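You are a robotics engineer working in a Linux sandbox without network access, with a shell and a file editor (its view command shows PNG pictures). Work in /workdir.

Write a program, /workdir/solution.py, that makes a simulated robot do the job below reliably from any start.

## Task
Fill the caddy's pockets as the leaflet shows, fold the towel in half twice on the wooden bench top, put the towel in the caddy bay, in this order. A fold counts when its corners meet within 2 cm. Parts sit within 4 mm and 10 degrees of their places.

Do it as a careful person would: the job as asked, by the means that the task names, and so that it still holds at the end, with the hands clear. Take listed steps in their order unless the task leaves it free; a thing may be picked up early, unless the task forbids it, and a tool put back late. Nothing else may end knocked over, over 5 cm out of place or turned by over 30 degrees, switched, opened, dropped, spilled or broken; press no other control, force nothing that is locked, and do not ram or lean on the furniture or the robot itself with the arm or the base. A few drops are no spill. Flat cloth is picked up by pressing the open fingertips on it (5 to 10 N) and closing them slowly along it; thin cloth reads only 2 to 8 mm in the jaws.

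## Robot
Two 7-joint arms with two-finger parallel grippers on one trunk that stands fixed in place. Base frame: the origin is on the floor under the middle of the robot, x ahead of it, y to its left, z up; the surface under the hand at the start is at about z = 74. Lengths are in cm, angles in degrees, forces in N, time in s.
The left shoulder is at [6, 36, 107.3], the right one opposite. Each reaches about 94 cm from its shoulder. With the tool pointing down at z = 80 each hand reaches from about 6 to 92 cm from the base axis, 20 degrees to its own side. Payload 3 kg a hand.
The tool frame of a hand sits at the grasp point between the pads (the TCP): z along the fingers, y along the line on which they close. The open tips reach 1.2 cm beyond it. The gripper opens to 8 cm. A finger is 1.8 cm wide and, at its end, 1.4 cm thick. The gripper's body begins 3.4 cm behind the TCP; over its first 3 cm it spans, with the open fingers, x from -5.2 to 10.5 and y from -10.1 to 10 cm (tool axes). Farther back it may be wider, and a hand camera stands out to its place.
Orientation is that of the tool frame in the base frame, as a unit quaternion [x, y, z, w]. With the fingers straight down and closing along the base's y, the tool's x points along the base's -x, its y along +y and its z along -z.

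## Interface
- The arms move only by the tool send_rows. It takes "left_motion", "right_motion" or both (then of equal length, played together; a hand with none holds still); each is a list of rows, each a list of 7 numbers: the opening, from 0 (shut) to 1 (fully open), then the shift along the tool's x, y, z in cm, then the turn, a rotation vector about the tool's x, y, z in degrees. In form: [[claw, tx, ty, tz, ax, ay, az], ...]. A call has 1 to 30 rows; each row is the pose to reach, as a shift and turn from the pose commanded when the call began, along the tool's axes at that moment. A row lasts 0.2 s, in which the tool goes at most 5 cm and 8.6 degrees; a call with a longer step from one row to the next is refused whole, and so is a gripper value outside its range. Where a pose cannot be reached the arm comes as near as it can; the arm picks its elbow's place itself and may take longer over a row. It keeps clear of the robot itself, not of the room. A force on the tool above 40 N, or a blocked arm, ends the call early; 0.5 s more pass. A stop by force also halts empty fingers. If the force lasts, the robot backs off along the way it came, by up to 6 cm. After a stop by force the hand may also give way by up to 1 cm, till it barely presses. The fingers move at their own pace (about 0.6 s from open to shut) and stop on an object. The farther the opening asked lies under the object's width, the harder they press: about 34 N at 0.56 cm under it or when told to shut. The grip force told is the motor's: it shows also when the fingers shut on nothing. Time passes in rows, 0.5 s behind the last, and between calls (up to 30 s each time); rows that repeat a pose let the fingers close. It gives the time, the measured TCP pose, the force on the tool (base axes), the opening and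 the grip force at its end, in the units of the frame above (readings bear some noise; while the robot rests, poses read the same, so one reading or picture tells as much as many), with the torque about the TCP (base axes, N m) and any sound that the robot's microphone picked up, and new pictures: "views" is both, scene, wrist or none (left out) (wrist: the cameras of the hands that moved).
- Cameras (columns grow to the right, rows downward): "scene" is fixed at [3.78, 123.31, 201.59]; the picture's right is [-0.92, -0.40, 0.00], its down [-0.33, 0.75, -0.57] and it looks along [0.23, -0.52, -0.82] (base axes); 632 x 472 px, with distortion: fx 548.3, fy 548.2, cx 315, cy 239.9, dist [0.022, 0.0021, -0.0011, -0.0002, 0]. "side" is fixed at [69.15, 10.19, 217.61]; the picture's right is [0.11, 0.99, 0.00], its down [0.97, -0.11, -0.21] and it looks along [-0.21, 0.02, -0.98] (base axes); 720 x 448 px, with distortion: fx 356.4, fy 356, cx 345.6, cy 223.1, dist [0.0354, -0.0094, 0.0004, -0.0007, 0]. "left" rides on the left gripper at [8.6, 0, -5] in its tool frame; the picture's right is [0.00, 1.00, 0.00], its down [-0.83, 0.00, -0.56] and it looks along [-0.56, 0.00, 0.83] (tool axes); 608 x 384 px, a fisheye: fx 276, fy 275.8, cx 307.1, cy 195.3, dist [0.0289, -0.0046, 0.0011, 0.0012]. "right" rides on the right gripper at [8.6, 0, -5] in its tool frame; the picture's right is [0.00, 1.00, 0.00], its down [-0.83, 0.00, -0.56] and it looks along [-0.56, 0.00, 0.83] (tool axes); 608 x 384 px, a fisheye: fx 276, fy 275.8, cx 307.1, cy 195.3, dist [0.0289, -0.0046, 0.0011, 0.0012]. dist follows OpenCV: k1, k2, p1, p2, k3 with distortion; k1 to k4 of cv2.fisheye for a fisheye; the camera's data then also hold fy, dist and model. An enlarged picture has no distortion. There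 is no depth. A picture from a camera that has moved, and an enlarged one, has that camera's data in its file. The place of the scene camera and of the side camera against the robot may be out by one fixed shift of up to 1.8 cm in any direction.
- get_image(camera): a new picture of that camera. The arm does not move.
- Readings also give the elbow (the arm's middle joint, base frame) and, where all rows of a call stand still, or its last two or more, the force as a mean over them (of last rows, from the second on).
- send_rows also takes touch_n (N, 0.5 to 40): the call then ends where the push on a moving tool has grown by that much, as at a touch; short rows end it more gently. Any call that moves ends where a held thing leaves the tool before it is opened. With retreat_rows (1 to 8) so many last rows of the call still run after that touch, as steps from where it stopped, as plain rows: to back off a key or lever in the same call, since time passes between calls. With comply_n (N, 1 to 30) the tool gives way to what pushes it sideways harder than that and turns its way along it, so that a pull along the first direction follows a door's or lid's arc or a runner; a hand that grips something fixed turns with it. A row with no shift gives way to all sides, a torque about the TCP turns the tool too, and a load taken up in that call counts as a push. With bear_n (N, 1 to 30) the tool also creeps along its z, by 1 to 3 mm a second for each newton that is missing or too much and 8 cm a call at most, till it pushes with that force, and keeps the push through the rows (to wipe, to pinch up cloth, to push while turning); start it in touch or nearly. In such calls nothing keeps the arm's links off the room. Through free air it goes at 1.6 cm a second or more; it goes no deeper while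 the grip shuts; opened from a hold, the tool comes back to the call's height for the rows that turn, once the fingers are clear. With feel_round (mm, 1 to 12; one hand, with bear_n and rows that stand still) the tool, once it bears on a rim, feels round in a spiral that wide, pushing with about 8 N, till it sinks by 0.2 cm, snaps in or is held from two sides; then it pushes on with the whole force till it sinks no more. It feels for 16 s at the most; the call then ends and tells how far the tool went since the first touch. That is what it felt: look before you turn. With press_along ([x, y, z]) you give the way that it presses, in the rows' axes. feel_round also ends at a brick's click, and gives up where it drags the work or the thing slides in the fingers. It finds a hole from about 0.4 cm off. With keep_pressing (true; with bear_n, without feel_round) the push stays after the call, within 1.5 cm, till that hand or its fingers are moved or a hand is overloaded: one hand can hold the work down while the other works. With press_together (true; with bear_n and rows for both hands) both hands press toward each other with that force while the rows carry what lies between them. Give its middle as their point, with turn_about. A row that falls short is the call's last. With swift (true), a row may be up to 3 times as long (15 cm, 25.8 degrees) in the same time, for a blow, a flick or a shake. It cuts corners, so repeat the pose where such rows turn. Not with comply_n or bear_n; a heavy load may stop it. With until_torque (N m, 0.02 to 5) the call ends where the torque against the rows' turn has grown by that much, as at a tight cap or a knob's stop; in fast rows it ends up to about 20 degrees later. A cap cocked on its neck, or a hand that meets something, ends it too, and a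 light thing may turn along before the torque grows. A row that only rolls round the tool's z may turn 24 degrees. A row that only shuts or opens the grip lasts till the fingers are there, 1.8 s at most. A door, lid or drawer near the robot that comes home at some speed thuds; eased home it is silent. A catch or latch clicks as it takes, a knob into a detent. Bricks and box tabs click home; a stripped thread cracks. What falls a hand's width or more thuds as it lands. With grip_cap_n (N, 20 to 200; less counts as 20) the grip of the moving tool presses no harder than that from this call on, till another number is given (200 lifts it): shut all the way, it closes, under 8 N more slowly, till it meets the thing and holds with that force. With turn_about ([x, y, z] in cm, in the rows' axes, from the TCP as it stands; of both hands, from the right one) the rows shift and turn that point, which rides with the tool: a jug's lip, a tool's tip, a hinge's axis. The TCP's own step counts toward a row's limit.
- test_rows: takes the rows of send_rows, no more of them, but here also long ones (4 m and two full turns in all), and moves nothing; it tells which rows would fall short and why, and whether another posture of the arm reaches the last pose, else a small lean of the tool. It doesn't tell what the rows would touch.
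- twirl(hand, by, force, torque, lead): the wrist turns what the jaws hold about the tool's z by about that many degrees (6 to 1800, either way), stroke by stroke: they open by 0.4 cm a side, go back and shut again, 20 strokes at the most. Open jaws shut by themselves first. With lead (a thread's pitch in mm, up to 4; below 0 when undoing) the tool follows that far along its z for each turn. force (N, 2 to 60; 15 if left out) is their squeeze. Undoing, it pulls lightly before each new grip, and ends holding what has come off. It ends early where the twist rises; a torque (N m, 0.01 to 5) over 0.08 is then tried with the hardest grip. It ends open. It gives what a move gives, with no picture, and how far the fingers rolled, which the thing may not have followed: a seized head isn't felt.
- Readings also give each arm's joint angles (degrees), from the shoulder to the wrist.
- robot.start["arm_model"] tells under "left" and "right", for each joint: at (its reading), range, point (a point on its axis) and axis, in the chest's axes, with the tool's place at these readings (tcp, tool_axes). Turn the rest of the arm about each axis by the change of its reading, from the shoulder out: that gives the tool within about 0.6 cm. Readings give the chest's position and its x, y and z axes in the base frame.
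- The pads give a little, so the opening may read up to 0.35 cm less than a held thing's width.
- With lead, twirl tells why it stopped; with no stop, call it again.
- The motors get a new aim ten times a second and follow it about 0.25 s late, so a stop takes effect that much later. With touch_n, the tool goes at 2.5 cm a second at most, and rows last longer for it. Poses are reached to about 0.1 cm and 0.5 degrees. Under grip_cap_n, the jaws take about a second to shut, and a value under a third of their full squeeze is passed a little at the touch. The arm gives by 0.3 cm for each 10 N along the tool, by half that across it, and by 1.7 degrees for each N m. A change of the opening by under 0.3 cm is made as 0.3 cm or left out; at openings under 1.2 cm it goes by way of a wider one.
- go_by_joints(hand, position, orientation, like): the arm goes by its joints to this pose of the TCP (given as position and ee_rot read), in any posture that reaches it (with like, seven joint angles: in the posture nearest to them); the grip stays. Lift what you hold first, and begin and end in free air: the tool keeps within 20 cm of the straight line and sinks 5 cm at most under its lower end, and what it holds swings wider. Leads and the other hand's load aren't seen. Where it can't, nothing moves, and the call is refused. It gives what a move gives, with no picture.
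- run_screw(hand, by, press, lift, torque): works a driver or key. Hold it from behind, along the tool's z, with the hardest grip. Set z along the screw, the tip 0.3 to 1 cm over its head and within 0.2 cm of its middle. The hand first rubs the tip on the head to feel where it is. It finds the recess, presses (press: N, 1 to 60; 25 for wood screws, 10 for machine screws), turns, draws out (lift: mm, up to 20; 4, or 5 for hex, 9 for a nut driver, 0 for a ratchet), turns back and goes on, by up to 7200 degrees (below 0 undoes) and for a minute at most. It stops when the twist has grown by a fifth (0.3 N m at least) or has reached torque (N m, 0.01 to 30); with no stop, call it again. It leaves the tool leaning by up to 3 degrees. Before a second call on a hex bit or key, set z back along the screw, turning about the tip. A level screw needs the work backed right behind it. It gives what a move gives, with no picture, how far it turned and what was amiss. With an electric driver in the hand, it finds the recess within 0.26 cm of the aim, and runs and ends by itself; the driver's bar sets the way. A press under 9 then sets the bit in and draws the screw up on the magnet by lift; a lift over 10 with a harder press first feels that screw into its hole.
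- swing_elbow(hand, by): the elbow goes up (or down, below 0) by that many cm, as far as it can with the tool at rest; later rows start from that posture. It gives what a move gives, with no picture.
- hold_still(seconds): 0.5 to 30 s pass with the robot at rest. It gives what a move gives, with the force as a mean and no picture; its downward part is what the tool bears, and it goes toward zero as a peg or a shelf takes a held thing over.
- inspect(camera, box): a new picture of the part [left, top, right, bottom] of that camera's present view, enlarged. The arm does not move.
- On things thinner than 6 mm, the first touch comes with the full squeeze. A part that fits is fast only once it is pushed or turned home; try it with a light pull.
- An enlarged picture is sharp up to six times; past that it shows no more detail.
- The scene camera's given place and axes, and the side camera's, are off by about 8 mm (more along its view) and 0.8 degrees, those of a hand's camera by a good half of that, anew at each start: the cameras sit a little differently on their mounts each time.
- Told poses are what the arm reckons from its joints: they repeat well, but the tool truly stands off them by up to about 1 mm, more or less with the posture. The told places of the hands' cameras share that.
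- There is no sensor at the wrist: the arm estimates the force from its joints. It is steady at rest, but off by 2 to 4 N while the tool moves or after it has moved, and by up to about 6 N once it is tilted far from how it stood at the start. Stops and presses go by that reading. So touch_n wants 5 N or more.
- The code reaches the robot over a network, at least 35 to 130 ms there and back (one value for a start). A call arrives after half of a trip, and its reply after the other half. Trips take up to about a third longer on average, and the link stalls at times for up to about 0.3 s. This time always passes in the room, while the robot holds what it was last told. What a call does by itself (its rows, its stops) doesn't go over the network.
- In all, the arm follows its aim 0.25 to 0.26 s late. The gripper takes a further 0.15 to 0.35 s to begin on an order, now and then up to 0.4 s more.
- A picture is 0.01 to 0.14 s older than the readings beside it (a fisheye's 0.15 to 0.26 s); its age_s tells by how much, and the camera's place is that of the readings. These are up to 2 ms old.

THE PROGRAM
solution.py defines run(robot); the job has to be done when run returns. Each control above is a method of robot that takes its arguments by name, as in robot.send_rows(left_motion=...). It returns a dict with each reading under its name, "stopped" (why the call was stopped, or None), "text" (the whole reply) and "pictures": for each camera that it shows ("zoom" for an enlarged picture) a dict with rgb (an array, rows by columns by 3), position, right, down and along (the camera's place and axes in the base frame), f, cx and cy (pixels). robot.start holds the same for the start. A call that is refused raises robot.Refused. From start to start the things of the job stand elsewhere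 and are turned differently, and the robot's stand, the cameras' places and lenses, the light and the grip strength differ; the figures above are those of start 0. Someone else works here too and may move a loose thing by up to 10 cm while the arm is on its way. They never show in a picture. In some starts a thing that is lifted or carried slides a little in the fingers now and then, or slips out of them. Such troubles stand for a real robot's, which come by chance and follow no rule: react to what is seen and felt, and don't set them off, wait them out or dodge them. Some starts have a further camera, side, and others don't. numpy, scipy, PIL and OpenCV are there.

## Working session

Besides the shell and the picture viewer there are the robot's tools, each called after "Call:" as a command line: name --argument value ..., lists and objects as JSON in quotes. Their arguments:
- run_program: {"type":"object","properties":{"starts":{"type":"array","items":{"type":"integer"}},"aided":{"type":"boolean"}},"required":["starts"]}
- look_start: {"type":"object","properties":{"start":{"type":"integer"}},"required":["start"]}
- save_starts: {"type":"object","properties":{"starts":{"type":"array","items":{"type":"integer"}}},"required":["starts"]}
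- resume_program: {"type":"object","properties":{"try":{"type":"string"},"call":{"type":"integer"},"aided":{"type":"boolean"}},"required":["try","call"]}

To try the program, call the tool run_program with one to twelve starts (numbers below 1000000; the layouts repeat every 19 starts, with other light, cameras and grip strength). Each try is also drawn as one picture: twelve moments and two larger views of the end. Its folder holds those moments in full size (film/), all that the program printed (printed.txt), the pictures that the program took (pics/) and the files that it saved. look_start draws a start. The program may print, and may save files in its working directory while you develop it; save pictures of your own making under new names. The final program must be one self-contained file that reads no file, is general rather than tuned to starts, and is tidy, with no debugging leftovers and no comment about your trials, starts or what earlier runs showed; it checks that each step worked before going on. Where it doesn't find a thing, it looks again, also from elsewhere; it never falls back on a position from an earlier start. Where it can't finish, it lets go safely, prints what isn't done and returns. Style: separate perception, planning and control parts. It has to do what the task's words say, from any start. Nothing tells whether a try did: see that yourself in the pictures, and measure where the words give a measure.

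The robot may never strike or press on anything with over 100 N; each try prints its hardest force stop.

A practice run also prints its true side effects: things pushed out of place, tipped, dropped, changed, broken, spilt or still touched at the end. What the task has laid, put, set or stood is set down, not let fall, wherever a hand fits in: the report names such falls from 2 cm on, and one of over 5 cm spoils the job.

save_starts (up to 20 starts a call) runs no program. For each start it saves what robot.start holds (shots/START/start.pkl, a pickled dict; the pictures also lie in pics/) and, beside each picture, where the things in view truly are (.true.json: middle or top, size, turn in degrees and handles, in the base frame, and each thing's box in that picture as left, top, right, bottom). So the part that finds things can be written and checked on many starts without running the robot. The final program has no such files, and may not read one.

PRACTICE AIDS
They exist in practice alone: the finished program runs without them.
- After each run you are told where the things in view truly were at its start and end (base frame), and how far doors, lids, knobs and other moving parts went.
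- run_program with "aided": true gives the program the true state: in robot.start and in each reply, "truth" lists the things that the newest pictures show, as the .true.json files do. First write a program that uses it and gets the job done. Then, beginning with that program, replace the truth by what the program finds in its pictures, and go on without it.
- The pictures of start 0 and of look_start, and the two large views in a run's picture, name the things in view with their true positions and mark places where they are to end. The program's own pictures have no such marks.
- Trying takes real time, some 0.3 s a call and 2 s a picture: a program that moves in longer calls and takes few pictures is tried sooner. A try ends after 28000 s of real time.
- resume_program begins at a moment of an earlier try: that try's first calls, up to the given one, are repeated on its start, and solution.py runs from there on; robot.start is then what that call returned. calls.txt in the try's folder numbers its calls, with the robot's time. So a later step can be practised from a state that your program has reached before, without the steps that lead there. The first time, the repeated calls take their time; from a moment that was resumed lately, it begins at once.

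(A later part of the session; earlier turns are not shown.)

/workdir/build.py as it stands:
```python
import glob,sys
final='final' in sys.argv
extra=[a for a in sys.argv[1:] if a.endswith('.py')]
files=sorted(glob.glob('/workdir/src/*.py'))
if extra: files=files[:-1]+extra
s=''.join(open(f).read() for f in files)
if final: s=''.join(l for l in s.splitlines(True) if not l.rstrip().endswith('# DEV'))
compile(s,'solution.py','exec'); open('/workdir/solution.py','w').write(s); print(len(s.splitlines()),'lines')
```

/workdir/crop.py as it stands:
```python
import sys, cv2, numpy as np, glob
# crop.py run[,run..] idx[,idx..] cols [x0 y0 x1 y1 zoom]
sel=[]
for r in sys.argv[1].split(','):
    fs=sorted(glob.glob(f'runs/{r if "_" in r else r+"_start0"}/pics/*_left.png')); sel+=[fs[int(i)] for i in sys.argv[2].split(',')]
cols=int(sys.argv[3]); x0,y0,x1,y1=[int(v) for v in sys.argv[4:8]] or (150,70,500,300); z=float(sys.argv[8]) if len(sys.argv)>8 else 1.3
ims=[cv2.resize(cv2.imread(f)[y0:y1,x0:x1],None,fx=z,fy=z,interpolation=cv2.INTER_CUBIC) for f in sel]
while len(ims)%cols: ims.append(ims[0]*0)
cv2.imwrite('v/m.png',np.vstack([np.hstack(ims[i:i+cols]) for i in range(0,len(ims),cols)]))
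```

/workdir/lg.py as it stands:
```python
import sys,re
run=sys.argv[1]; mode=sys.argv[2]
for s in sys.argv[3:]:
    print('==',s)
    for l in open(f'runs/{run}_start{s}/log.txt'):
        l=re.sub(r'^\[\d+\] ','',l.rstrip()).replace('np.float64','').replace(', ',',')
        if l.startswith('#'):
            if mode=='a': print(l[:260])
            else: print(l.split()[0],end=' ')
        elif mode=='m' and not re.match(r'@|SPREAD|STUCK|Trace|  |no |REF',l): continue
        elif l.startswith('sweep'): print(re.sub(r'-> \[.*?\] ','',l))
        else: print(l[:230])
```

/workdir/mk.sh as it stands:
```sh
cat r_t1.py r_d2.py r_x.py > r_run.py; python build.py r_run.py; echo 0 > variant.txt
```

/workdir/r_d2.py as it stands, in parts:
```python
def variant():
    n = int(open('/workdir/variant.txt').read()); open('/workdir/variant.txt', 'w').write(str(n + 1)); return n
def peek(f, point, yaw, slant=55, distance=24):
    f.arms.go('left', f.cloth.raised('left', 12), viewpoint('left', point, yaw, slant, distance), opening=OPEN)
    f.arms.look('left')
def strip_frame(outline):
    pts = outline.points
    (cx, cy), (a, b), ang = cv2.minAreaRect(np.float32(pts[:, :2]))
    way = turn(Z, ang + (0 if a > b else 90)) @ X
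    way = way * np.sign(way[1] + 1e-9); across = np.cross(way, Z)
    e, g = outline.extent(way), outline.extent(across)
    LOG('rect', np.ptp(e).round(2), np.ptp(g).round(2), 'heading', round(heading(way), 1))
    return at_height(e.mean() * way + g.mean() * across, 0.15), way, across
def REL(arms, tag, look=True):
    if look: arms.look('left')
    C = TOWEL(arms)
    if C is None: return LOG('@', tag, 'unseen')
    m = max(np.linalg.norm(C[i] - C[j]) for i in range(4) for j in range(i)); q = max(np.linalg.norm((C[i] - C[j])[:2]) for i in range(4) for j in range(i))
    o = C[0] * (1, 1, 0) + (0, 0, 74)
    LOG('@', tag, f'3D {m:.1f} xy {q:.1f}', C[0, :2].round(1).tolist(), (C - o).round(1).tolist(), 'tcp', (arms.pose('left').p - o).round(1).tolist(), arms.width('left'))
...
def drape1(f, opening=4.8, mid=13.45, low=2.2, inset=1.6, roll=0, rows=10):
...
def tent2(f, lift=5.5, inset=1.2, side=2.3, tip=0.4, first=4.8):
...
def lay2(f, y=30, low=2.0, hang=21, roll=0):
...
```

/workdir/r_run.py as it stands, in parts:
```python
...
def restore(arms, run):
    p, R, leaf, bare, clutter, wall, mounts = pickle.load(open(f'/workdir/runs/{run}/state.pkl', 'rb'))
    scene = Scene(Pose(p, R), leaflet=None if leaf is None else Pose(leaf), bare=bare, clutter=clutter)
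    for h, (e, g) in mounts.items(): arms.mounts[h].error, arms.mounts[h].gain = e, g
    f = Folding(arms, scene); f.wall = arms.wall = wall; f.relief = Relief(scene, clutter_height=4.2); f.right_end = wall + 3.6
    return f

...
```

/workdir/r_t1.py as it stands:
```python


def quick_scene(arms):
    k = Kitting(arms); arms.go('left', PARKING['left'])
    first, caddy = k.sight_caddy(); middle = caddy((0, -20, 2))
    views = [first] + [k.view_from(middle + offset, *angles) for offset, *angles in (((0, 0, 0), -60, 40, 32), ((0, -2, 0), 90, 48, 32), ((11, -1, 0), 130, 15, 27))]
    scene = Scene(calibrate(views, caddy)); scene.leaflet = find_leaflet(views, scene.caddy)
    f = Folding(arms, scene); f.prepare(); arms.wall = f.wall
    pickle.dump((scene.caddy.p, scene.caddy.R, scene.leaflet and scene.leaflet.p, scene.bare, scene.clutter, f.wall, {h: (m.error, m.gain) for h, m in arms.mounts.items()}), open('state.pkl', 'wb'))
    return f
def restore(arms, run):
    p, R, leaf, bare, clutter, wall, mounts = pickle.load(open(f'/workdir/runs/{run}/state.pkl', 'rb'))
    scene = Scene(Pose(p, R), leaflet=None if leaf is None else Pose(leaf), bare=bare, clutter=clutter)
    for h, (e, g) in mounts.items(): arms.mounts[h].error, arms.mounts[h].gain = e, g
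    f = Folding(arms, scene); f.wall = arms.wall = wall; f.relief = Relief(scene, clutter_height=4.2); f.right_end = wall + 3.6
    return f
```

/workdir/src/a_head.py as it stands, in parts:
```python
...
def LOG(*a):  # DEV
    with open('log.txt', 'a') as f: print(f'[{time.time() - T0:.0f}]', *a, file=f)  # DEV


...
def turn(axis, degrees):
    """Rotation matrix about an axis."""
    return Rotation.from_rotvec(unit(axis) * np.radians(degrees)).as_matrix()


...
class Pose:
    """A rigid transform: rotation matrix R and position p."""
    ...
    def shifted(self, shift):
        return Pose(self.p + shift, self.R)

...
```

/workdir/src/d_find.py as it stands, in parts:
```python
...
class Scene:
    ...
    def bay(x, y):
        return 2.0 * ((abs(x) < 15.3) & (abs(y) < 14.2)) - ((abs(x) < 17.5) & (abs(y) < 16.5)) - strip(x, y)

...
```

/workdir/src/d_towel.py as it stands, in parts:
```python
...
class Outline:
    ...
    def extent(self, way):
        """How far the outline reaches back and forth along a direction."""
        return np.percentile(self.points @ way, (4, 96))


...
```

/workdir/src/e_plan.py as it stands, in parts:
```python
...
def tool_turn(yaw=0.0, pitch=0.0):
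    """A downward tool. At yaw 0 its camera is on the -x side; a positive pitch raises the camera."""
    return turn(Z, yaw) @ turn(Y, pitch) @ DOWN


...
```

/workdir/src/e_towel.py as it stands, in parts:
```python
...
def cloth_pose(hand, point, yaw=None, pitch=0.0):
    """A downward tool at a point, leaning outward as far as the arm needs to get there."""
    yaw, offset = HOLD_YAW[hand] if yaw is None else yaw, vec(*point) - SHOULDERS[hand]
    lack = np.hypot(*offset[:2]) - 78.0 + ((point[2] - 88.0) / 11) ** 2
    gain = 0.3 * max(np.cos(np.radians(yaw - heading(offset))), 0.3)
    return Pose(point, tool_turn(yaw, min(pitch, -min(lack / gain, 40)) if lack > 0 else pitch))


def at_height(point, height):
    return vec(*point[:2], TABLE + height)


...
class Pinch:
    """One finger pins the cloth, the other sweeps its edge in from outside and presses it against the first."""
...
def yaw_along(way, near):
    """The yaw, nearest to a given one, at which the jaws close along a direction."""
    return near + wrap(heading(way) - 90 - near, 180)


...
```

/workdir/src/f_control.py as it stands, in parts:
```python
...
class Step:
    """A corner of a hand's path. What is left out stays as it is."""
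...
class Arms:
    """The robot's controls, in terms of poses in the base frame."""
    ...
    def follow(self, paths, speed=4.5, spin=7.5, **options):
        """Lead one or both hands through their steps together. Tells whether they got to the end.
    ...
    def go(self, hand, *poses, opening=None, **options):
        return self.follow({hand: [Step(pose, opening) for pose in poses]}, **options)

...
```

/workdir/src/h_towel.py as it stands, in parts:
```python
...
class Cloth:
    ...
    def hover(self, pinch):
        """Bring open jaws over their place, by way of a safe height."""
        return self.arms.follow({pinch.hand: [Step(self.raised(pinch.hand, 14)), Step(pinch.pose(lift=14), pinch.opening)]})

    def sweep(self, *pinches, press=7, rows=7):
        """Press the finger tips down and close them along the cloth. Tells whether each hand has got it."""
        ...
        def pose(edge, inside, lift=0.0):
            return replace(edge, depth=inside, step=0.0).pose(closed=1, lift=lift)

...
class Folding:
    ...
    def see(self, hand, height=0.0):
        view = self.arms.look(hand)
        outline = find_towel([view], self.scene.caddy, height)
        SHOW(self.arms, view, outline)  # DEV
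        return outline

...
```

Call:
resume_program --try "038_start0" --call 60 --aided true

```text
start 0: the program ran to its end; ended at 204 s after 33 calls; force stops 0; side effects: none; picture: runs/084_start0/film.png
truly, at the start (base frame, cm): spare servo middle [42.7, -13.2, 77.2], turned -90.0 degrees; grease pot middle [53.1, -10.1, 77.6], turned -118.0 degrees; fuse case middle [38.1, -13.2, 77.3], turned -90.0 degrees; spare motor middle [47.7, -13.2, 78.5], turned -90.0 degrees; purple cell middle [62.9, -11.0, 78.6], turned -90.0 degrees; purple cell middle [62.9, -15.4, 78.6], turned -90.0 degrees; battery pack middle [54.4, -23.1, 75.0], turned -175.0 degrees; towel middle [50.5, 39.5, 76.1], its own corners [[55.9, 37.6, 74.1], [53.2, 50.4, 75.6], [51.2, 48.2, 74.1], [39.9, 30.4, 74.1]], 25% lying open; wooden bench top top [67.5, 37.0, 74.0], turned 90.0 degrees; caddy bay top [50.5, 13.0, 74.6], turned -90.0 degrees; processor module middle [57.1, -52.8, 76.4], turned -90.0 degrees; cube relay middle [62.7, -57.3, 76.9], turned -90.0 degrees; cube relay middle [62.7, -51.1, 76.9], turned -90.0 degrees; module board middle [65.5, -57.3, 75.0], turned -90.0 degrees; driver module middle [68.3, -57.3, 76.6], turned -90.0 degrees; driver module middle [68.3, -51.3, 76.6], turned -90.0 degrees
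truly, at the end (base frame, cm): spare servo middle [42.7, -13.2, 77.2], turned -90.0 degrees; grease pot middle [53.1, -10.1, 77.6], turned -118.0 degrees; fuse case middle [38.1, -13.2, 77.3], turned -90.0 degrees; spare motor middle [47.7, -13.2, 78.5], turned -90.0 degrees; purple cell middle [62.9, -11.0, 78.6], turned -90.0 degrees; purple cell middle [62.9, -15.4, 78.6], turned -90.0 degrees; battery pack middle [54.4, -23.1, 75.0], turned -175.0 degrees; towel middle [45.7, 55.2, 74.4], its own corners [[35.9, 60.8, 74.1], [35.8, 61.2, 74.8], [36.4, 61.3, 74.1], [35.8, 60.3, 74.1]], 27% lying open; wooden bench top top [67.5, 37.0, 74.0], turned 90.0 degrees; caddy bay top [50.5, 13.0, 74.6], turned -90.0 degrees; folded team t-shirt middle [48.9, 77.7, 77.1], turned -89.0 degrees; folded team t-shirt middle [49.8, 78.2, 75.0], turned -91.0 degrees; spares board middle [50.5, -13.2, 75.2], turned -90.0 degrees; team t-shirt middle [78.5, 60.8, 76.6], its own corners (two of the hem, then the upper outer ends) [[84.0, 63.1, 74.6], [81.4, 58.5, 74.2], [77.6, 64.2, 74.1], [78.6, 46.2, 74.7]], the middle of its top edge [74.5, 57.0, 74.2], 20% lying open; pit caddy middle [50.5, 9.0, 75.5], turned -90.0 degrees; processor module middle [57.1, -52.8, 76.4], turned -90.0 degrees
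```

```bash
cd /workdir && for r in 083 084; do python lg.py $r m 0; done; python crop.py 083,084 -6,-4,-3,-1 4 100 30 520 330 0.9
```

```text
== 0
#0 @ FLAT 3D 46.6 xy 46.6 [60.9,27.0] [[0.0,0.0,1.6],[-25.9,1.6,0.2],[-22.5,40.8,0.3],[-2.4,33.6,0.2]] tcp [-13.9,26.4,32.8] 7.98
@ shut 3D 45.5 xy 45.5 [59.1,26.5] [[0.0,0.0,1.4],[-22.4,1.9,0.2],[-18.6,41.5,0.3],[-2.3,34.6,0.2]] tcp [-7.6,38.0,1.4] 0.29
#1 @ FOLD1 3D 39.7 xy 39.7 [36.9,25.1] [[0.0,0.0,0.1],[-0.3,0.0,0.6],[-0.8,39.7,0.6],[-0.7,39.3,0.1]] tcp [3.9,22.2,32.7] 7.99
@ lift 3D 36.5 xy 36.5 [38.6,26.5] [[0.0,0.0,0.1],[-0.4,0.0,0.6],[-1.1,36.5,0.6],[-1.0,36.4,0.1]] tcp [9.6,18.6,5.2] 0.18
@ clamped 3D 33.1 xy 33.1 [39.1,28.1] [[0.0,0.0,0.1],[-0.7,1.1,0.5],[-1.4,32.1,0.8],[-1.0,33.1,0.1]] tcp [5.6,16.8,1.7] 0.36
@ hang 3D 2.6 xy 2.1 [27.5,57.5] [[0.0,0.0,2.2],[-1.3,0.9,3.6],[0.6,1.9,3.9],[-0.1,0.4,2.1]] tcp [0.5,-4.2,20.9] 0.36
@ held 3D 2.3 xy 2.2 [35.3,59.4] [[0.0,0.0,0.1],[1.5,1.1,0.8],[1.7,0.9,0.1],[-0.1,-0.4,0.1]] tcp [16.7,-6.4,2.1] 0.36
@ END 3D 2.3 xy 2.3 [35.6,59.3] [[0.0,0.0,0.1],[1.5,1.2,0.8],[1.8,1.0,0.1],[0.0,-0.4,0.1]] tcp [8.4,-5.3,20.4] 7.97
== 0
#0 @ FLAT 3D 46.6 xy 46.6 [60.9,27.0] [[0.0,0.0,1.6],[-25.9,1.6,0.2],[-22.5,40.8,0.3],[-2.4,33.6,0.2]] tcp [-13.9,26.3,32.8] 7.98
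@ shut 3D 45.8 xy 45.7 [59.4,26.3] [[0.0,0.0,1.2],[-22.6,2.1,0.2],[-18.8,41.7,0.2],[-2.5,34.8,0.2]] tcp [-7.5,38.2,1.4] 0.25
   SHORT [[9.46,21.92],[9.6,21.7]] [<[51.46 62.59 85.61] yaw 90.0 z [ 0. -0. -1.]>,<[50.89 27.01 85.76] yaw -90.0 z [-0.  0. -1.]>] time_s: 153.3 | left_position: [48.56,62.57,76.61] | left_ee_rot: [0.694,0.695,-0.134,-0.135] | le
#1 @ FOLD1 3D 39.8 xy 39.8 [36.0,25.2] [[0.0,0.0,0.1],[-0.9,0.1,0.6],[0.0,39.8,0.5],[0.0,39.3,0.1]] tcp [4.9,22.1,32.8] 7.99
@ lift 3D 36.7 xy 36.7 [37.5,26.6] [[0.0,0.0,0.1],[-0.9,0.2,0.6],[-0.2,36.7,0.5],[-0.2,36.2,0.1]] tcp [10.1,18.1,5.3] 0.48
@ clamped 3D 34.3 xy 34.3 [37.8,27.8] [[0.0,0.0,0.1],[-0.9,0.1,0.6],[-0.3,34.3,0.6],[-0.3,33.9,0.1]] tcp [6.5,17.0,1.6] 0.39
@ hang 3D 4.3 xy 4.3 [27.1,59.0] [[0.0,0.0,2.2],[-2.3,0.8,2.7],[1.8,2.0,2.8],[-0.4,-1.2,2.5]] tcp [0.9,-5.7,21.0] 0.39
@ held 3D 1.2 xy 1.2 [35.0,60.7] [[0.0,0.0,0.1],[-0.1,0.4,0.8],[0.5,0.5,0.1],[-0.1,-0.5,0.1]] tcp [17.0,-7.5,2.5] 0.39
@ END 3D 1.2 xy 1.2 [35.9,60.8] [[0.0,0.0,0.1],[-0.1,0.4,0.8],[0.5,0.5,0.1],[-0.1,-0.5,0.1]] tcp [8.1,-6.9,20.5] 7.95
```

View /workdir/v/m.png

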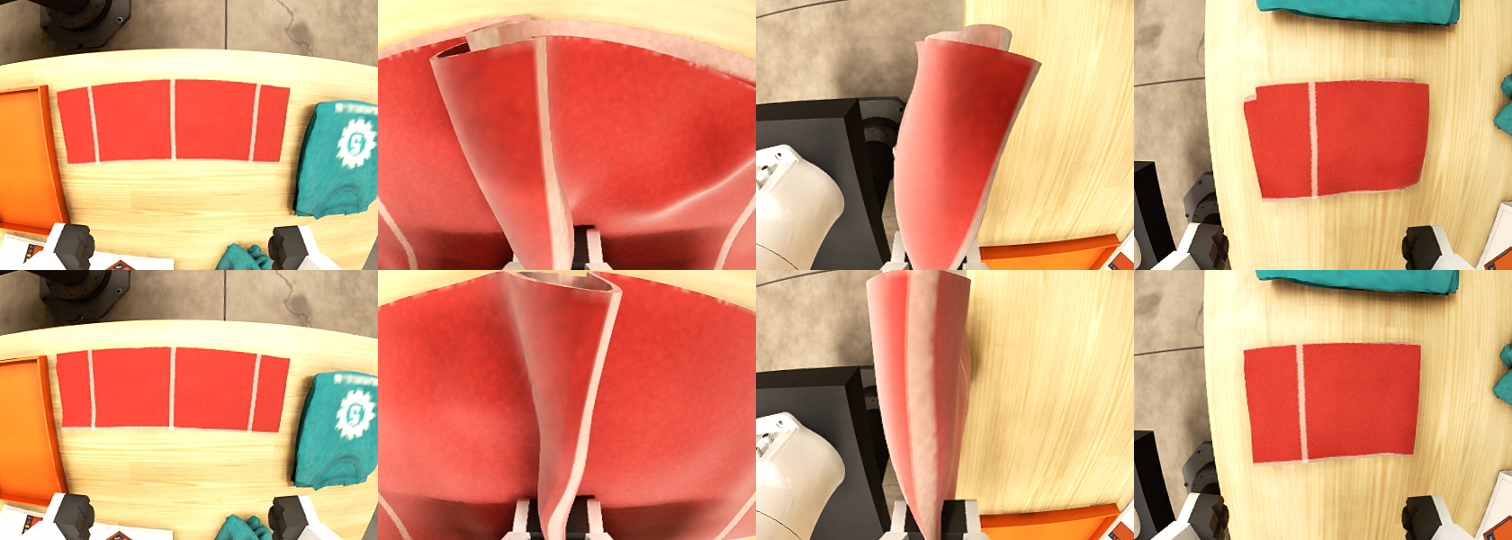

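```bash
cd /workdir
sed -n 8,20p runs/083_start0/calls.txt | tr '\n' ';'; grep -n get_image runs/083_start0/calls.txt | tail -9 | tr '\n' ';'; grep -h "rect\|sweep" runs/08[34]_start0/log.txt | cut -c1-200;  cat > r_x.py <<'E'
def run(robot):
    arms = Arms(robot); f = restore(arms, '038_start0'); cloth = f.cloth
    try:
        tent2(f, inset=[0.4, 0.0][variant()]) and lay2(f, roll=22, low=2.4)
    except Exception: LOG(__import__('traceback').format_exc())
E
sh mk.sh
```

```text
8 18.5 s send_rows;9 18.6 s get_image;10 24.9 s send_rows;11 27.1 s send_rows;12 27.2 s get_image;13 30.2 s send_rows;14 30.4 s get_image;15 34.6 s send_rows;16 34.7 s get_image;17 38.8 s send_rows;18 39.0 s get_image;19 41.8 s send_rows;20 42.0 s get_image;62:62 123.6 s get_image;64:64 127.2 s get_image;70:70 146.9 s get_image;76:76 166.9 s get_image;82:82 179.8 s get_image;86:86 193.4 s get_image;88:88 200.1 s get_image;90:90 204.9 s get_image;93:93 210.4 s get_image;[58] sweep left [51.42 64.44] yaw -95 -> [51.53 64.5  75.42] w0.29 right [48.13 29.22] yaw 85 -> [48.18 29.29 75.45] w0.27
[122] rect 38.62 13.88 heading 90.9
[159] sweep left [48.23 45.01] yaw 1 -> [48.26 45.02 75.46] w0.18
[46] sweep left [51.79 64.49] yaw -95 -> [51.91 64.49 75.44] w0.25 right [48.52 29.26] yaw 85 -> [48.56 29.32 75.43] w0.24
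[124] rect 39.03 13.72 heading 88.7
[190] sweep left [47.67 44.69] yaw -1 -> [47.73 44.67 75.45] w0.48
2347 lines
```

Call:
resume_program --try "083_start0" --call 75 --aided true

```text
start 0: the program ran to its end; ended at 206 s after 18 calls; force stops 0; side effects: none; picture: runs/085_start0/film.png
truly, at the start (base frame, cm): spare servo middle [42.7, -13.2, 77.2], turned -90.0 degrees; grease pot middle [53.1, -10.1, 77.6], turned -118.0 degrees; fuse case middle [38.1, -13.2, 77.3], turned -90.0 degrees; spare motor middle [47.7, -13.2, 78.5], turned -90.0 degrees; purple cell middle [62.9, -11.0, 78.6], turned -90.0 degrees; purple cell middle [62.9, -15.4, 78.6], turned -90.0 degrees; battery pack middle [54.4, -23.1, 75.0], turned -175.0 degrees; towel middle [50.5, 39.5, 76.1], its own corners [[55.9, 37.6, 74.1], [53.2, 50.4, 75.6], [51.2, 48.2, 74.1], [39.9, 30.4, 74.1]], 25% lying open; wooden bench top top [67.5, 37.0, 74.0], turned 90.0 degrees; caddy bay top [50.5, 13.0, 74.6], turned -90.0 degrees; processor module middle [57.1, -52.8, 76.4], turned -90.0 degrees; cube relay middle [62.7, -57.3, 76.9], turned -90.0 degrees; cube relay middle [62.7, -51.1, 76.9], turned -90.0 degrees; module board middle [65.5, -57.3, 75.0], turned -90.0 degrees; driver module middle [68.3, -57.3, 76.6], turned -90.0 degrees; driver module middle [68.3, -51.3, 76.6], turned -90.0 degrees
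truly, at the end (base frame, cm): spare servo middle [42.7, -13.2, 77.2], turned -90.0 degrees; grease pot middle [53.1, -10.1, 77.6], turned -118.0 degrees; fuse case middle [38.1, -13.2, 77.3], turned -90.0 degrees; spare motor middle [47.7, -13.2, 78.5], turned -90.0 degrees; purple cell middle [62.9, -11.0, 78.6], turned -90.0 degrees; purple cell middle [62.9, -15.4, 78.6], turned -90.0 degrees; battery pack middle [54.4, -23.1, 75.0], turned -175.0 degrees; towel middle [45.1, 55.3, 74.4], its own corners [[35.4, 61.1, 74.1], [35.4, 61.4, 74.9], [35.8, 61.5, 74.1], [35.3, 60.5, 74.1]], 26% lying open; wooden bench top top [67.5, 37.0, 74.0], turned 90.0 degrees; caddy bay top [50.5, 13.0, 74.6], turned -90.0 degrees; folded team t-shirt middle [48.9, 77.7, 77.1], turned -89.0 degrees; folded team t-shirt middle [49.8, 78.2, 75.0], turned -91.0 degrees; spares board middle [50.5, -13.2, 75.2], turned -90.0 degrees; team t-shirt middle [78.5, 60.8, 76.6], its own corners (two of the hem, then the upper outer ends) [[84.0, 63.1, 74.6], [81.4, 58.5, 74.2], [77.6, 64.2, 74.1], [78.6, 46.2, 74.7]], the middle of its top edge [74.5, 57.0, 74.2], 20% lying open; pit caddy middle [50.5, 9.0, 75.5], turned -90.0 degrees; processor module middle [57.1, -52.8, 76.4], turned -90.0 degrees
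```

Call:
resume_program --try "083_start0" --call 75 --aided true

```text
start 0: the program ran to its end; ended at 209 s after 18 calls; force stops 1, the hardest at 45 N; side effects: none; picture: runs/086_start0/film.png
truly, at the start (base frame, cm): spare servo middle [42.7, -13.2, 77.2], turned -90.0 degrees; grease pot middle [53.1, -10.1, 77.6], turned -118.0 degrees; fuse case middle [38.1, -13.2, 77.3], turned -90.0 degrees; spare motor middle [47.7, -13.2, 78.5], turned -90.0 degrees; purple cell middle [62.9, -11.0, 78.6], turned -90.0 degrees; purple cell middle [62.9, -15.4, 78.6], turned -90.0 degrees; battery pack middle [54.4, -23.1, 75.0], turned -175.0 degrees; towel middle [50.5, 39.5, 76.1], its own corners [[55.9, 37.6, 74.1], [53.2, 50.4, 75.6], [51.2, 48.2, 74.1], [39.9, 30.4, 74.1]], 25% lying open; wooden bench top top [67.5, 37.0, 74.0], turned 90.0 degrees; caddy bay top [50.5, 13.0, 74.6], turned -90.0 degrees; processor module middle [57.1, -52.8, 76.4], turned -90.0 degrees; cube relay middle [62.7, -57.3, 76.9], turned -90.0 degrees; cube relay middle [62.7, -51.1, 76.9], turned -90.0 degrees; module board middle [65.5, -57.3, 75.0], turned -90.0 degrees; driver module middle [68.3, -57.3, 76.6], turned -90.0 degrees; driver module middle [68.3, -51.3, 76.6], turned -90.0 degrees
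truly, at the end (base frame, cm): spare servo middle [42.7, -13.2, 77.2], turned -90.0 degrees; grease pot middle [53.1, -10.1, 77.6], turned -118.0 degrees; fuse case middle [38.1, -13.2, 77.3], turned -90.0 degrees; spare motor middle [47.7, -13.2, 78.5], turned -90.0 degrees; purple cell middle [62.9, -11.0, 78.6], turned -90.0 degrees; purple cell middle [62.9, -15.4, 78.6], turned -90.0 degrees; battery pack middle [54.4, -23.1, 75.0], turned -175.0 degrees; towel middle [44.7, 55.2, 74.4], its own corners [[35.1, 61.3, 74.1], [35.1, 61.5, 74.9], [35.5, 61.5, 74.1], [35.0, 60.8, 74.1]], 27% lying open; wooden bench top top [67.5, 37.0, 74.0], turned 90.0 degrees; caddy bay top [50.5, 13.0, 74.6], turned -90.0 degrees; folded team t-shirt middle [48.9, 77.7, 77.1], turned -89.0 degrees; folded team t-shirt middle [49.8, 78.2, 75.0], turned -91.0 degrees; spares board middle [50.5, -13.2, 75.2], turned -90.0 degrees; team t-shirt middle [78.5, 60.8, 76.6], its own corners (two of the hem, then the upper outer ends) [[84.0, 63.1, 74.6], [81.4, 58.5, 74.2], [77.6, 64.2, 74.1], [78.6, 46.2, 74.7]], the middle of its top edge [74.5, 57.0, 74.2], 20% lying open; pit caddy middle [50.5, 9.0, 75.5], turned -90.0 degrees; processor module middle [57.1, -52.8, 76.4], turned -90.0 degrees
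```

```bash
cd /workdir && for r in 085 086; do python lg.py $r b 0; done; python crop.py 083,084,085,086 -5,-4,-1 6 130 60 490 384 0.72
```

```text
== 0
#0 @ FOLD1 3D 39.7 xy 39.7 [36.9,25.1] [[0.0,0.0,0.1],[-0.3,0.0,0.6],[-0.8,39.7,0.6],[-0.7,39.3,0.1]] tcp [3.9,22.2,32.7] 7.99
rect 38.83 13.97 heading 91.0
sweep left [49.18 45.14] yaw 1 w0.25
@ lift 3D 36.8 xy 36.8 [38.6,26.5] [[0.0,0.0,0.1],[-0.4,0.1,0.6],[-1.1,36.8,0.6],[-1.0,36.5,0.1]] tcp [10.6,18.7,5.3] 0.25
@ clamped 3D 34.4 xy 34.4 [38.7,27.8] [[0.0,0.0,0.1],[-0.4,0.0,0.6],[-0.9,34.4,0.7],[-0.9,34.0,0.1]] tcp [6.0,17.2,1.6] 0.41
@ hang 3D 3.7 xy 3.7 [27.9,59.2] [[0.0,0.0,2.4],[-2.4,0.8,2.8],[1.2,1.8,3.0],[-0.5,-1.4,2.5]] tcp [0.2,-6.0,21.0] 0.41
@ held 3D 1.1 xy 1.1 [34.9,61.0] [[0.0,0.0,0.1],[0.0,0.3,0.8],[0.5,0.4,0.1],[-0.1,-0.5,0.1]] tcp [17.1,-7.7,2.4] 0.41
@ END 3D 1.2 xy 1.1 [35.4,61.1] [[0.0,0.0,0.1],[0.0,0.3,0.9],[0.4,0.4,0.1],[-0.1,-0.6,0.1]] tcp [8.7,-7.1,20.4] 7.99
== 0
#0 @ FOLD1 3D 39.7 xy 39.7 [36.9,25.1] [[0.0,0.0,0.1],[-0.3,0.0,0.6],[-0.8,39.7,0.6],[-0.7,39.3,0.1]] tcp [3.9,22.2,32.7] 7.99
rect 38.82 13.96 heading 91.0
sweep left [49.58 45.14] yaw 1 w0.34
@ lift 3D 36.5 xy 36.5 [38.5,26.6] [[0.0,0.0,0.1],[-0.3,0.0,0.6],[-0.7,36.5,0.6],[-0.6,36.2,0.1]] tcp [11.1,18.6,5.3] 0.31
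@ clamped 3D 34.4 xy 34.4 [38.6,27.9] [[0.0,0.0,0.1],[-0.4,0.0,0.6],[-0.6,34.4,0.7],[-0.5,34.1,0.1]] tcp [6.2,17.2,1.6] 0.41
@ hang 3D 4.0 xy 4.0 [27.0,59.1] [[0.0,0.0,2.4],[-2.1,0.2,2.6],[1.6,1.7,2.8],[-0.3,-1.3,2.5]] tcp [0.9,-5.8,21.0] 0.41
@ held 3D 1.0 xy 0.9 [35.1,61.3] [[0.0,0.0,0.1],[-0.1,0.2,0.8],[0.4,0.2,0.1],[-0.1,-0.5,0.1]] tcp [16.9,-8.0,2.3] 0.41
   205.6 stopped in row 4 (left hand): the force on the tool passed i l [53.32 53.23 76.63] F[ 0.7 -1.3  5.3] w4.96 [[9.26,22.59]]
@ END 3D 1.1 xy 0.9 [35.1,61.3] [[0.0,0.0,0.1],[0.0,0.2,0.9],[0.4,0.2,0.1],[-0.1,-0.5,0.1]] tcp [9.0,-7.3,20.3] 7.99
```

View /workdir/v/m.png

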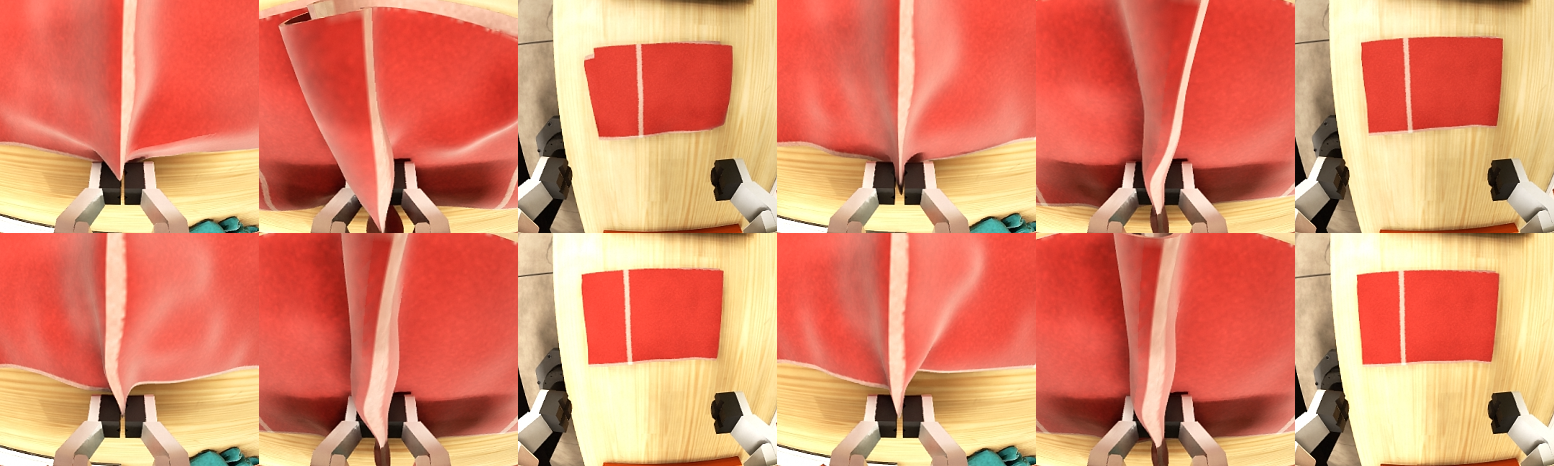

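```bash
cd /workdir
cat >> r_d2.py <<'E'
def stow(f, depth=5.0, margin=1.2, step=0.3, hang=24, roll=0):
    arms, cloth, caddy = f.arms, f.cloth, f.scene.caddy
    o = f.see('left', 0.5); REL(arms, 'PACKET', False)
    c, way, across = strip_frame(o)
    if np.ptp(o.extent(way)) < 17: way, across = across, way
    way = way * np.sign(way[0]); spine = c + way * np.ptp(o.extent(way)) / 2
    p = Pinch('left', spine, way, yaw_along(way, -90), depth=depth, margin=margin, step=step)
    if not (cloth.hover(p) and cloth.sweep(p, rows=10)): return False
    REL(arms, 'shut')
    s = arms.pose('left'); at = lambda x, h, roll=0: Pose(caddy((x, 4, h)), turn(Y, roll) @ tool_turn(-90, 0))
    arms.go('left', Pose(at_height(s.p - 1 * way, 8), s.R), Pose(at_height(s.p - 10 * way, hang), s.R), speed=2)
    arms.go('left', at(-19, hang), speed=2.5); REL(arms, 'hang')
    if not arms.go('left', at(-19, 16), at(-9, 8), at(1, 4.5, roll), at(5.5, 3.0, roll), speed=2): return
    REL(arms, 'held')
    e = cloth_pose('left', arms.pose('left').p + 2.5 * X)
    arms.follow({'left': [Step(e, 5.0, rows=4), Step(rows=2), Step(e.shifted(9 * Z))]}, speed=2)
    peek(f, caddy((-3, 4, 1)), -90, 15, 28); REL(arms, 'END', False)
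E
cat > r_x.py <<'E'
def run(robot):
    arms = Arms(robot); f = restore(arms, '038_start0'); cloth = f.cloth
    try:
        stow(f, depth=[5.0, 6.2][variant()])
    except Exception: LOG(__import__('traceback').format_exc())
E
sh mk.sh; tail -2 runs/086_start0/calls.txt
```

```text
2364 lines
92 208.4 s send_rows
93 208.5 s get_image
```

Call:
resume_program --try "086_start0" --call 93 --aided true

```text
start 0: the program ran to its end; ended at 237 s after 14 calls; force stops 1, the hardest at 45 N; side effects: none; picture: runs/087_start0/film.png
truly, at the start (base frame, cm): spare servo middle [42.7, -13.2, 77.2], turned -90.0 degrees; grease pot middle [53.1, -10.1, 77.6], turned -118.0 degrees; fuse case middle [38.1, -13.2, 77.3], turned -90.0 degrees; spare motor middle [47.7, -13.2, 78.5], turned -90.0 degrees; purple cell middle [62.9, -11.0, 78.6], turned -90.0 degrees; purple cell middle [62.9, -15.4, 78.6], turned -90.0 degrees; battery pack middle [54.4, -23.1, 75.0], turned -175.0 degrees; towel middle [50.5, 39.5, 76.1], its own corners [[55.9, 37.6, 74.1], [53.2, 50.4, 75.6], [51.2, 48.2, 74.1], [39.9, 30.4, 74.1]], 25% lying open; wooden bench top top [67.5, 37.0, 74.0], turned 90.0 degrees; caddy bay top [50.5, 13.0, 74.6], turned -90.0 degrees; processor module middle [57.1, -52.8, 76.4], turned -90.0 degrees; cube relay middle [62.7, -57.3, 76.9], turned -90.0 degrees; cube relay middle [62.7, -51.1, 76.9], turned -90.0 degrees; module board middle [65.5, -57.3, 75.0], turned -90.0 degrees; driver module middle [68.3, -57.3, 76.6], turned -90.0 degrees; driver module middle [68.3, -51.3, 76.6], turned -90.0 degrees
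truly, at the end (base frame, cm): spare servo middle [42.7, -13.2, 77.2], turned -90.0 degrees; grease pot middle [53.1, -10.1, 77.6], turned -118.0 degrees; fuse case middle [38.1, -13.2, 77.3], turned -90.0 degrees; spare motor middle [47.7, -13.2, 78.5], turned -90.0 degrees; purple cell middle [62.9, -11.0, 78.6], turned -90.0 degrees; purple cell middle [62.9, -15.4, 78.6], turned -90.0 degrees; battery pack middle [54.4, -23.1, 75.0], turned -175.0 degrees; towel middle [50.7, 13.8, 75.1], its own corners [[43.4, 22.3, 74.7], [43.3, 22.3, 75.4], [39.8, 18.5, 74.7], [42.5, 21.3, 75.1]], 27% lying open; wooden bench top top [67.5, 37.0, 74.0], turned 90.0 degrees; caddy bay top [50.5, 13.0, 74.6], turned -90.0 degrees; pit caddy middle [50.5, 9.0, 75.5], turned -90.0 degrees; spares board middle [50.5, -13.2, 75.2], turned -90.0 degrees; pit kit leaflet middle [80.0, 23.4, 87.3], turned -94.0 degrees; processor module middle [57.1, -52.8, 76.4], turned -90.0 degrees; cube relay middle [62.7, -51.1, 76.9], turned -90.0 degrees
```

Call:
resume_program --try "086_start0" --call 93 --aided true

```text
start 0: the program ran to its end; ended at 236 s after 14 calls; force stops 0; side effects: none; picture: runs/088_start0/film.png
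truly, at the start (base frame, cm): spare servo middle [42.7, -13.2, 77.2], turned -90.0 degrees; grease pot middle [53.1, -10.1, 77.6], turned -118.0 degrees; fuse case middle [38.1, -13.2, 77.3], turned -90.0 degrees; spare motor middle [47.7, -13.2, 78.5], turned -90.0 degrees; purple cell middle [62.9, -11.0, 78.6], turned -90.0 degrees; purple cell middle [62.9, -15.4, 78.6], turned -90.0 degrees; battery pack middle [54.4, -23.1, 75.0], turned -175.0 degrees; towel middle [50.5, 39.5, 76.1], its own corners [[55.9, 37.6, 74.1], [53.2, 50.4, 75.6], [51.2, 48.2, 74.1], [39.9, 30.4, 74.1]], 25% lying open; wooden bench top top [67.5, 37.0, 74.0], turned 90.0 degrees; caddy bay top [50.5, 13.0, 74.6], turned -90.0 degrees; processor module middle [57.1, -52.8, 76.4], turned -90.0 degrees; cube relay middle [62.7, -57.3, 76.9], turned -90.0 degrees; cube relay middle [62.7, -51.1, 76.9], turned -90.0 degrees; module board middle [65.5, -57.3, 75.0], turned -90.0 degrees; driver module middle [68.3, -57.3, 76.6], turned -90.0 degrees; driver module middle [68.3, -51.3, 76.6], turned -90.0 degrees
truly, at the end (base frame, cm): spare servo middle [42.7, -13.2, 77.2], turned -90.0 degrees; grease pot middle [53.1, -10.1, 77.6], turned -118.0 degrees; fuse case middle [38.1, -13.2, 77.3], turned -90.0 degrees; spare motor middle [47.7, -13.2, 78.5], turned -90.0 degrees; purple cell middle [62.9, -11.0, 78.6], turned -90.0 degrees; purple cell middle [62.9, -15.4, 78.6], turned -90.0 degrees; battery pack middle [54.4, -23.1, 75.0], turned -175.0 degrees; towel middle [50.6, 13.0, 75.0], its own corners [[41.4, 19.3, 74.9], [41.1, 19.3, 75.6], [41.1, 18.8, 74.7], [41.1, 18.8, 74.9]], 25% lying open; wooden bench top top [67.5, 37.0, 74.0], turned 90.0 degrees; caddy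 bay top [50.5, 13.0, 74.6], turned -90.0 degrees; pit caddy middle [50.5, 9.0, 75.5], turned -90.0 degrees; spares board middle [50.5, -13.2, 75.2], turned -90.0 degrees; pit kit leaflet middle [80.0, 23.4, 87.3], turned -94.0 degrees; processor module middle [57.1, -52.8, 76.4], turned -90.0 degrees; cube relay middle [62.7, -51.1, 76.9], turned -90.0 degrees
```

```bash
cd /workdir && for r in 087 088; do python lg.py $r b 0; done; python crop.py 087,088 -4,-3,-2,-1 4 100 30 520 330 0.9
```

```text
== 0
#0 @ PACKET 3D 1.1 xy 0.9 [35.1,61.3] [[0.0,0.0,0.1],[0.0,0.2,0.9],[0.4,0.2,0.1],[-0.1,-0.5,0.1]] tcp [9.0,-7.3,20.3] 7.99
rect 19.7 13.47 heading 1.5
sweep left [54.89 55.21] yaw -89 w0.52
@ shut 3D 1.0 xy 0.9 [35.5,62.0] [[0.0,0.0,0.1],[0.0,0.2,0.8],[0.5,0.2,0.1],[-0.1,-0.5,0.1]] tcp [14.5,-7.0,1.5] 0.52
@ hang 3D 7.6 xy 6.2 [28.8,20.6] [[0.0,0.0,9.2],[-1.4,-0.4,8.9],[4.4,-2.6,4.5],[-0.4,-0.8,8.0]] tcp [2.7,-7.7,23.9] 0.35
@ held 3D 5.2 xy 5.2 [43.0,22.2] [[0.0,0.0,0.7],[-0.2,0.0,1.4],[-3.6,-3.8,0.7],[-0.9,-1.0,1.1]] tcp [13.0,-9.0,3.1] 0.35
@ END 3D 5.2 xy 5.2 [43.4,22.3] [[0.0,0.0,0.7],[-0.1,0.0,1.4],[-3.6,-3.8,0.7],[-0.9,-1.0,1.1]] tcp [4.0,-8.6,20.6] 7.95
== 0
#0 @ PACKET 3D 1.1 xy 0.9 [35.1,61.3] [[0.0,0.0,0.1],[0.0,0.2,0.9],[0.4,0.2,0.1],[-0.1,-0.5,0.1]] tcp [9.0,-7.3,20.3] 7.99
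rect 19.78 13.5 heading 1.4
sweep left [54.88 55.2 ] yaw -89 w0.85
@ shut 3D 1.0 xy 0.9 [34.2,61.3] [[0.0,0.0,0.1],[0.0,0.2,0.8],[0.4,0.2,0.1],[-0.1,-0.5,0.1]] tcp [14.5,-6.2,1.5] 0.85
@ hang 3D 3.5 xy 3.3 [30.1,19.1] [[0.0,0.0,8.1],[-1.2,0.3,8.1],[2.0,-0.4,7.0],[-0.4,-0.7,7.5]] tcp [1.5,-6.1,23.9] 0.83
@ held 3D 1.0 xy 0.6 [41.3,19.3] [[0.0,0.0,0.9],[-0.2,0.0,1.6],[-0.3,-0.5,0.7],[-0.3,-0.5,0.9]] tcp [14.9,-6.3,3.2] 0.83
@ END 3D 1.0 xy 0.6 [41.4,19.3] [[0.0,0.0,0.9],[-0.3,0.0,1.6],[-0.3,-0.5,0.7],[-0.3,-0.5,0.9]] tcp [6.2,-5.5,20.6] 7.99
```

View /workdir/v/m.png

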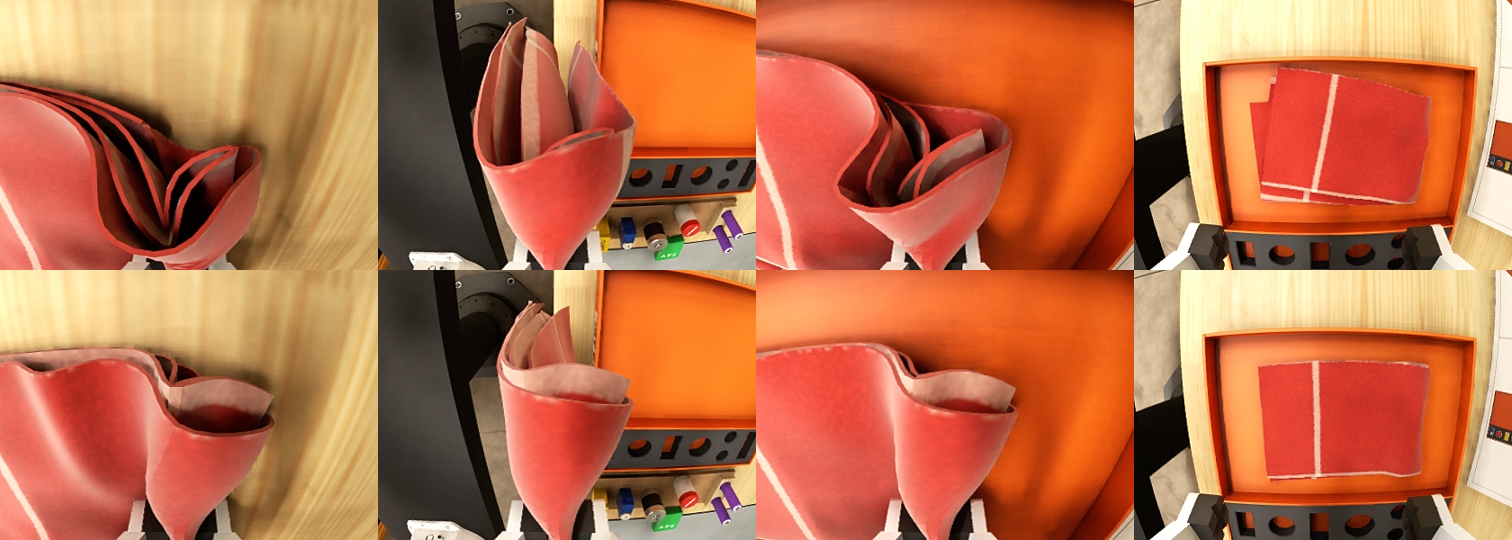

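```bash
cd /workdir
cat kin.py; grep -h "blocked" runs/081_start0/calls.txt runs/081_start0/log.txt | cut -c1-300; sed -n 1,110p src/e_plan.py
```

```text
import numpy as np, pickle
from scipy.spatial.transform import Rotation as Rot
from scipy.optimize import least_squares
d=pickle.load(open('/workdir/shots/0/start.pkl','rb')); M=d['arm_model']; C=np.array(d['chest position'])
def fk(h,q):
    m=M[h]; R=np.eye(3); t=np.zeros(3); pts=[]
    for a,p,ax,qq in zip(m['at'],m['point'],m['axis'],q):
        p=np.array(p); pts.append(R@p+t+C); r=Rot.from_rotvec(np.radians(qq-a)*np.array(ax)/np.linalg.norm(ax)).as_matrix()
        t=R@(p-r@p)+t; R=R@r
    return R@m['tcp']+t+C, R@np.array(m['tool_axes']).T, np.array(pts)
def ik(h,p,R,q0=None):
    m=M[h]; lo,hi=np.array(m['range']).T; q0=np.clip(m['at'] if q0 is None else q0,lo+1,hi-1)
    def f(q):
        a,b,_=fk(h,q); return np.r_[a-p,Rot.from_matrix(R.as_matrix().T@b).as_rotvec()*20,(q[2]-0)*1e-3]
    s=least_squares(f,q0,bounds=(lo,hi)); return s.x,np.linalg.norm(s.fun[:6])
[75]    208.5 stopped in row 10 (left hand): the arm was blocked (arm near l [28.54 56.33 81.4 ] F[0.8 0.  1. ] w0.36 [[24.07, 0.58]]


# ======================================================================================
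# Planning: free space, grips and moves for the parts
# ======================================================================================

DOWN = turn(Y, 180)
SHOULDERS = {'left': vec(6, 36, 107.3), 'right': vec(6, -36, 107.3)}
WRIST_MIDDLE = {'left': -45.0, 'right': 45.0}      # the yaw, from the arm's own heading, at mid travel
WRIST_TRAVEL = 152.0                               # how far the yaw may go to either side of that


def tool_turn(yaw=0.0, pitch=0.0):
    """A downward tool. At yaw 0 its camera is on the -x side; a positive pitch raises the camera."""
    return turn(Z, yaw) @ turn(Y, pitch) @ DOWN


def middle_yaw(hand, point):
    return heading(point - SHOULDERS[hand]) + WRIST_MIDDLE[hand]


def yaw_and_lean(hand, pose):
    """A tool's yaw, unwound to lie within the wrist's travel, and its lean as a rotation vector."""
    along = pose.R[:, 2]
    upright = turn(np.cross(along, -Z) + 1e-9, angle_between(along, -Z)) @ pose.R
    middle = middle_yaw(hand, pose.p)
    yaw = middle + wrap(heading(-upright[:, 0]) - middle)
    return yaw, rotvec(tool_turn(yaw).T @ pose.R)


def wrist_strain(hand, pose):
    """0 in the middle of the wrist's travel and 1 at its ends."""
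    return abs(yaw_and_lean(hand, pose)[0] - middle_yaw(hand, pose.p)) / WRIST_TRAVEL


def steps_between(hand, start, end, count):
    """Tool poses evenly spaced from one pose (left out) to another, turning the way that the wrist can."""
    (yaw0, lean0), (yaw1, lean1) = yaw_and_lean(hand, start), yaw_and_lean(hand, end)
    return [Pose(start.p + t * (end.p - start.p), tool_turn(yaw0 + t * (yaw1 - yaw0))
                 @ Rotation.from_rotvec(lean0 + t * (lean1 - lean0), degrees=True).as_matrix())
            for t in np.arange(1, count + 1) / count]


def turn_between(hand, start, end):
    (yaw0, lean0), (yaw1, lean1) = yaw_and_lean(hand, start), yaw_and_lean(hand, end)
    return abs(yaw1 - yaw0) + np.linalg.norm(lean1 - lean0)


def viewpoint(hand, target, yaw, slant, distance):
    """The tool pose whose camera looks at a point along a heading, slanted so far from the vertical."""
    middle = middle_yaw(hand, target)
    R = tool_turn(middle + np.clip(wrap(yaw - middle), -140, 140), 34 - slant)
    return Pose(target - R @ (distance * vec(-0.559, 0, 0.829) + vec(8.6, 0, -5)), R)


def box_surface(low, high, spacing):
    axes = [np.linspace(a, b, int(np.ceil((b - a) / spacing)) + 1) for a, b in zip(low, high)]
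    points = np.stack(np.meshgrid(*axes), -1).reshape(-1, 3)
    return points[(np.isclose(points, low) | np.isclose(points, high)).any(1)]


@functools.lru_cache(maxsize=64)
def hand_points(opening):
    """Points on the gripper's surface, closest together at the finger tips."""
    return np.vstack([box_surface(low, high, 0.45 + 0.12 * abs(high[2] - TIP)) for low, high in hand_boxes(opening)])


@functools.lru_cache(maxsize=None)
def part_points(kind):
    return np.vstack([box_surface(s.corners.min(0), s.corners.max(0), 0.6) for s in kind.solids if s.facing is None])


class Relief:
    """The heights of all that stands on the benches, on a fine level grid."""
    STEP = 0.125
    MARGINS = (0.12, 0.25, 0.45, 0.8, 1.3)

    def __init__(self, scene, without=(), clutter_height=7.0):
        self.origin = GROUND[0, 0, :2]
        fine = int(0.5 / self.STEP)
        self.heights = np.float32(TABLE + clutter_height * scene.clutter).repeat(fine, 0).repeat(fine, 1)
        solids = scene.fixtures() + [(s, scene.leaflet) for s in LEAFLET if scene.leaflet]
        solids += [(s, p.pose) for p in scene.parts if p not in without for s in p.kind.solids if s.facing is None]
        for solid, pose in solids:
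            self._add(pose(solid.corners))
        self.swollen = []
        for margin in self.MARGINS:
            size = 2 * int(round(margin / self.STEP)) + 1
            self.swollen.append(cv2.dilate(self.heights, cv2.getStructuringElement(cv2.MORPH_ELLIPSE, (size, size))))

    def _cells(self, points):
        cells = ((points[..., :2] - self.origin) / self.STEP).round().astype(int)
        return np.clip(cells, 0, np.array(self.heights.shape) - 1)

    def _add(self, corners):
        (i0, j0), (i1, j1) = self._cells(corners.min(0)), self._cells(corners.max(0)) + 1
        xy = np.stack(np.mgrid[i0:i1, j0:j1], -1) * self.STEP + self.origin
        sides, faces = ConvexHull(corners[:, :2]).equations, ConvexHull(corners).equations
        faces = np.unique(faces[faces[:, 2] > 0.05].round(4), axis=0)
        top = (-(xy @ faces[:, :2].T + faces[:, 3]) / faces[:, 2]).min(-1)
        inside = (xy @ sides[:, :2].T + sides[:, 2] < 0.02).all(-1)
        self.heights[i0:i1, j0:j1] = np.maximum(self.heights[i0:i1, j0:j1], top * inside)

    def clearance(self, points):
        """How far some points keep clear as they come down from above; room below counts double."""
        i, j = self._cells(points).T
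        best = 0.0
        for margin, heights in zip(self.MARGINS, self.swollen):
            room = 2.0 * (points[:, 2] - heights[i, j]).min()
            best = max(best, min(room, margin))
```

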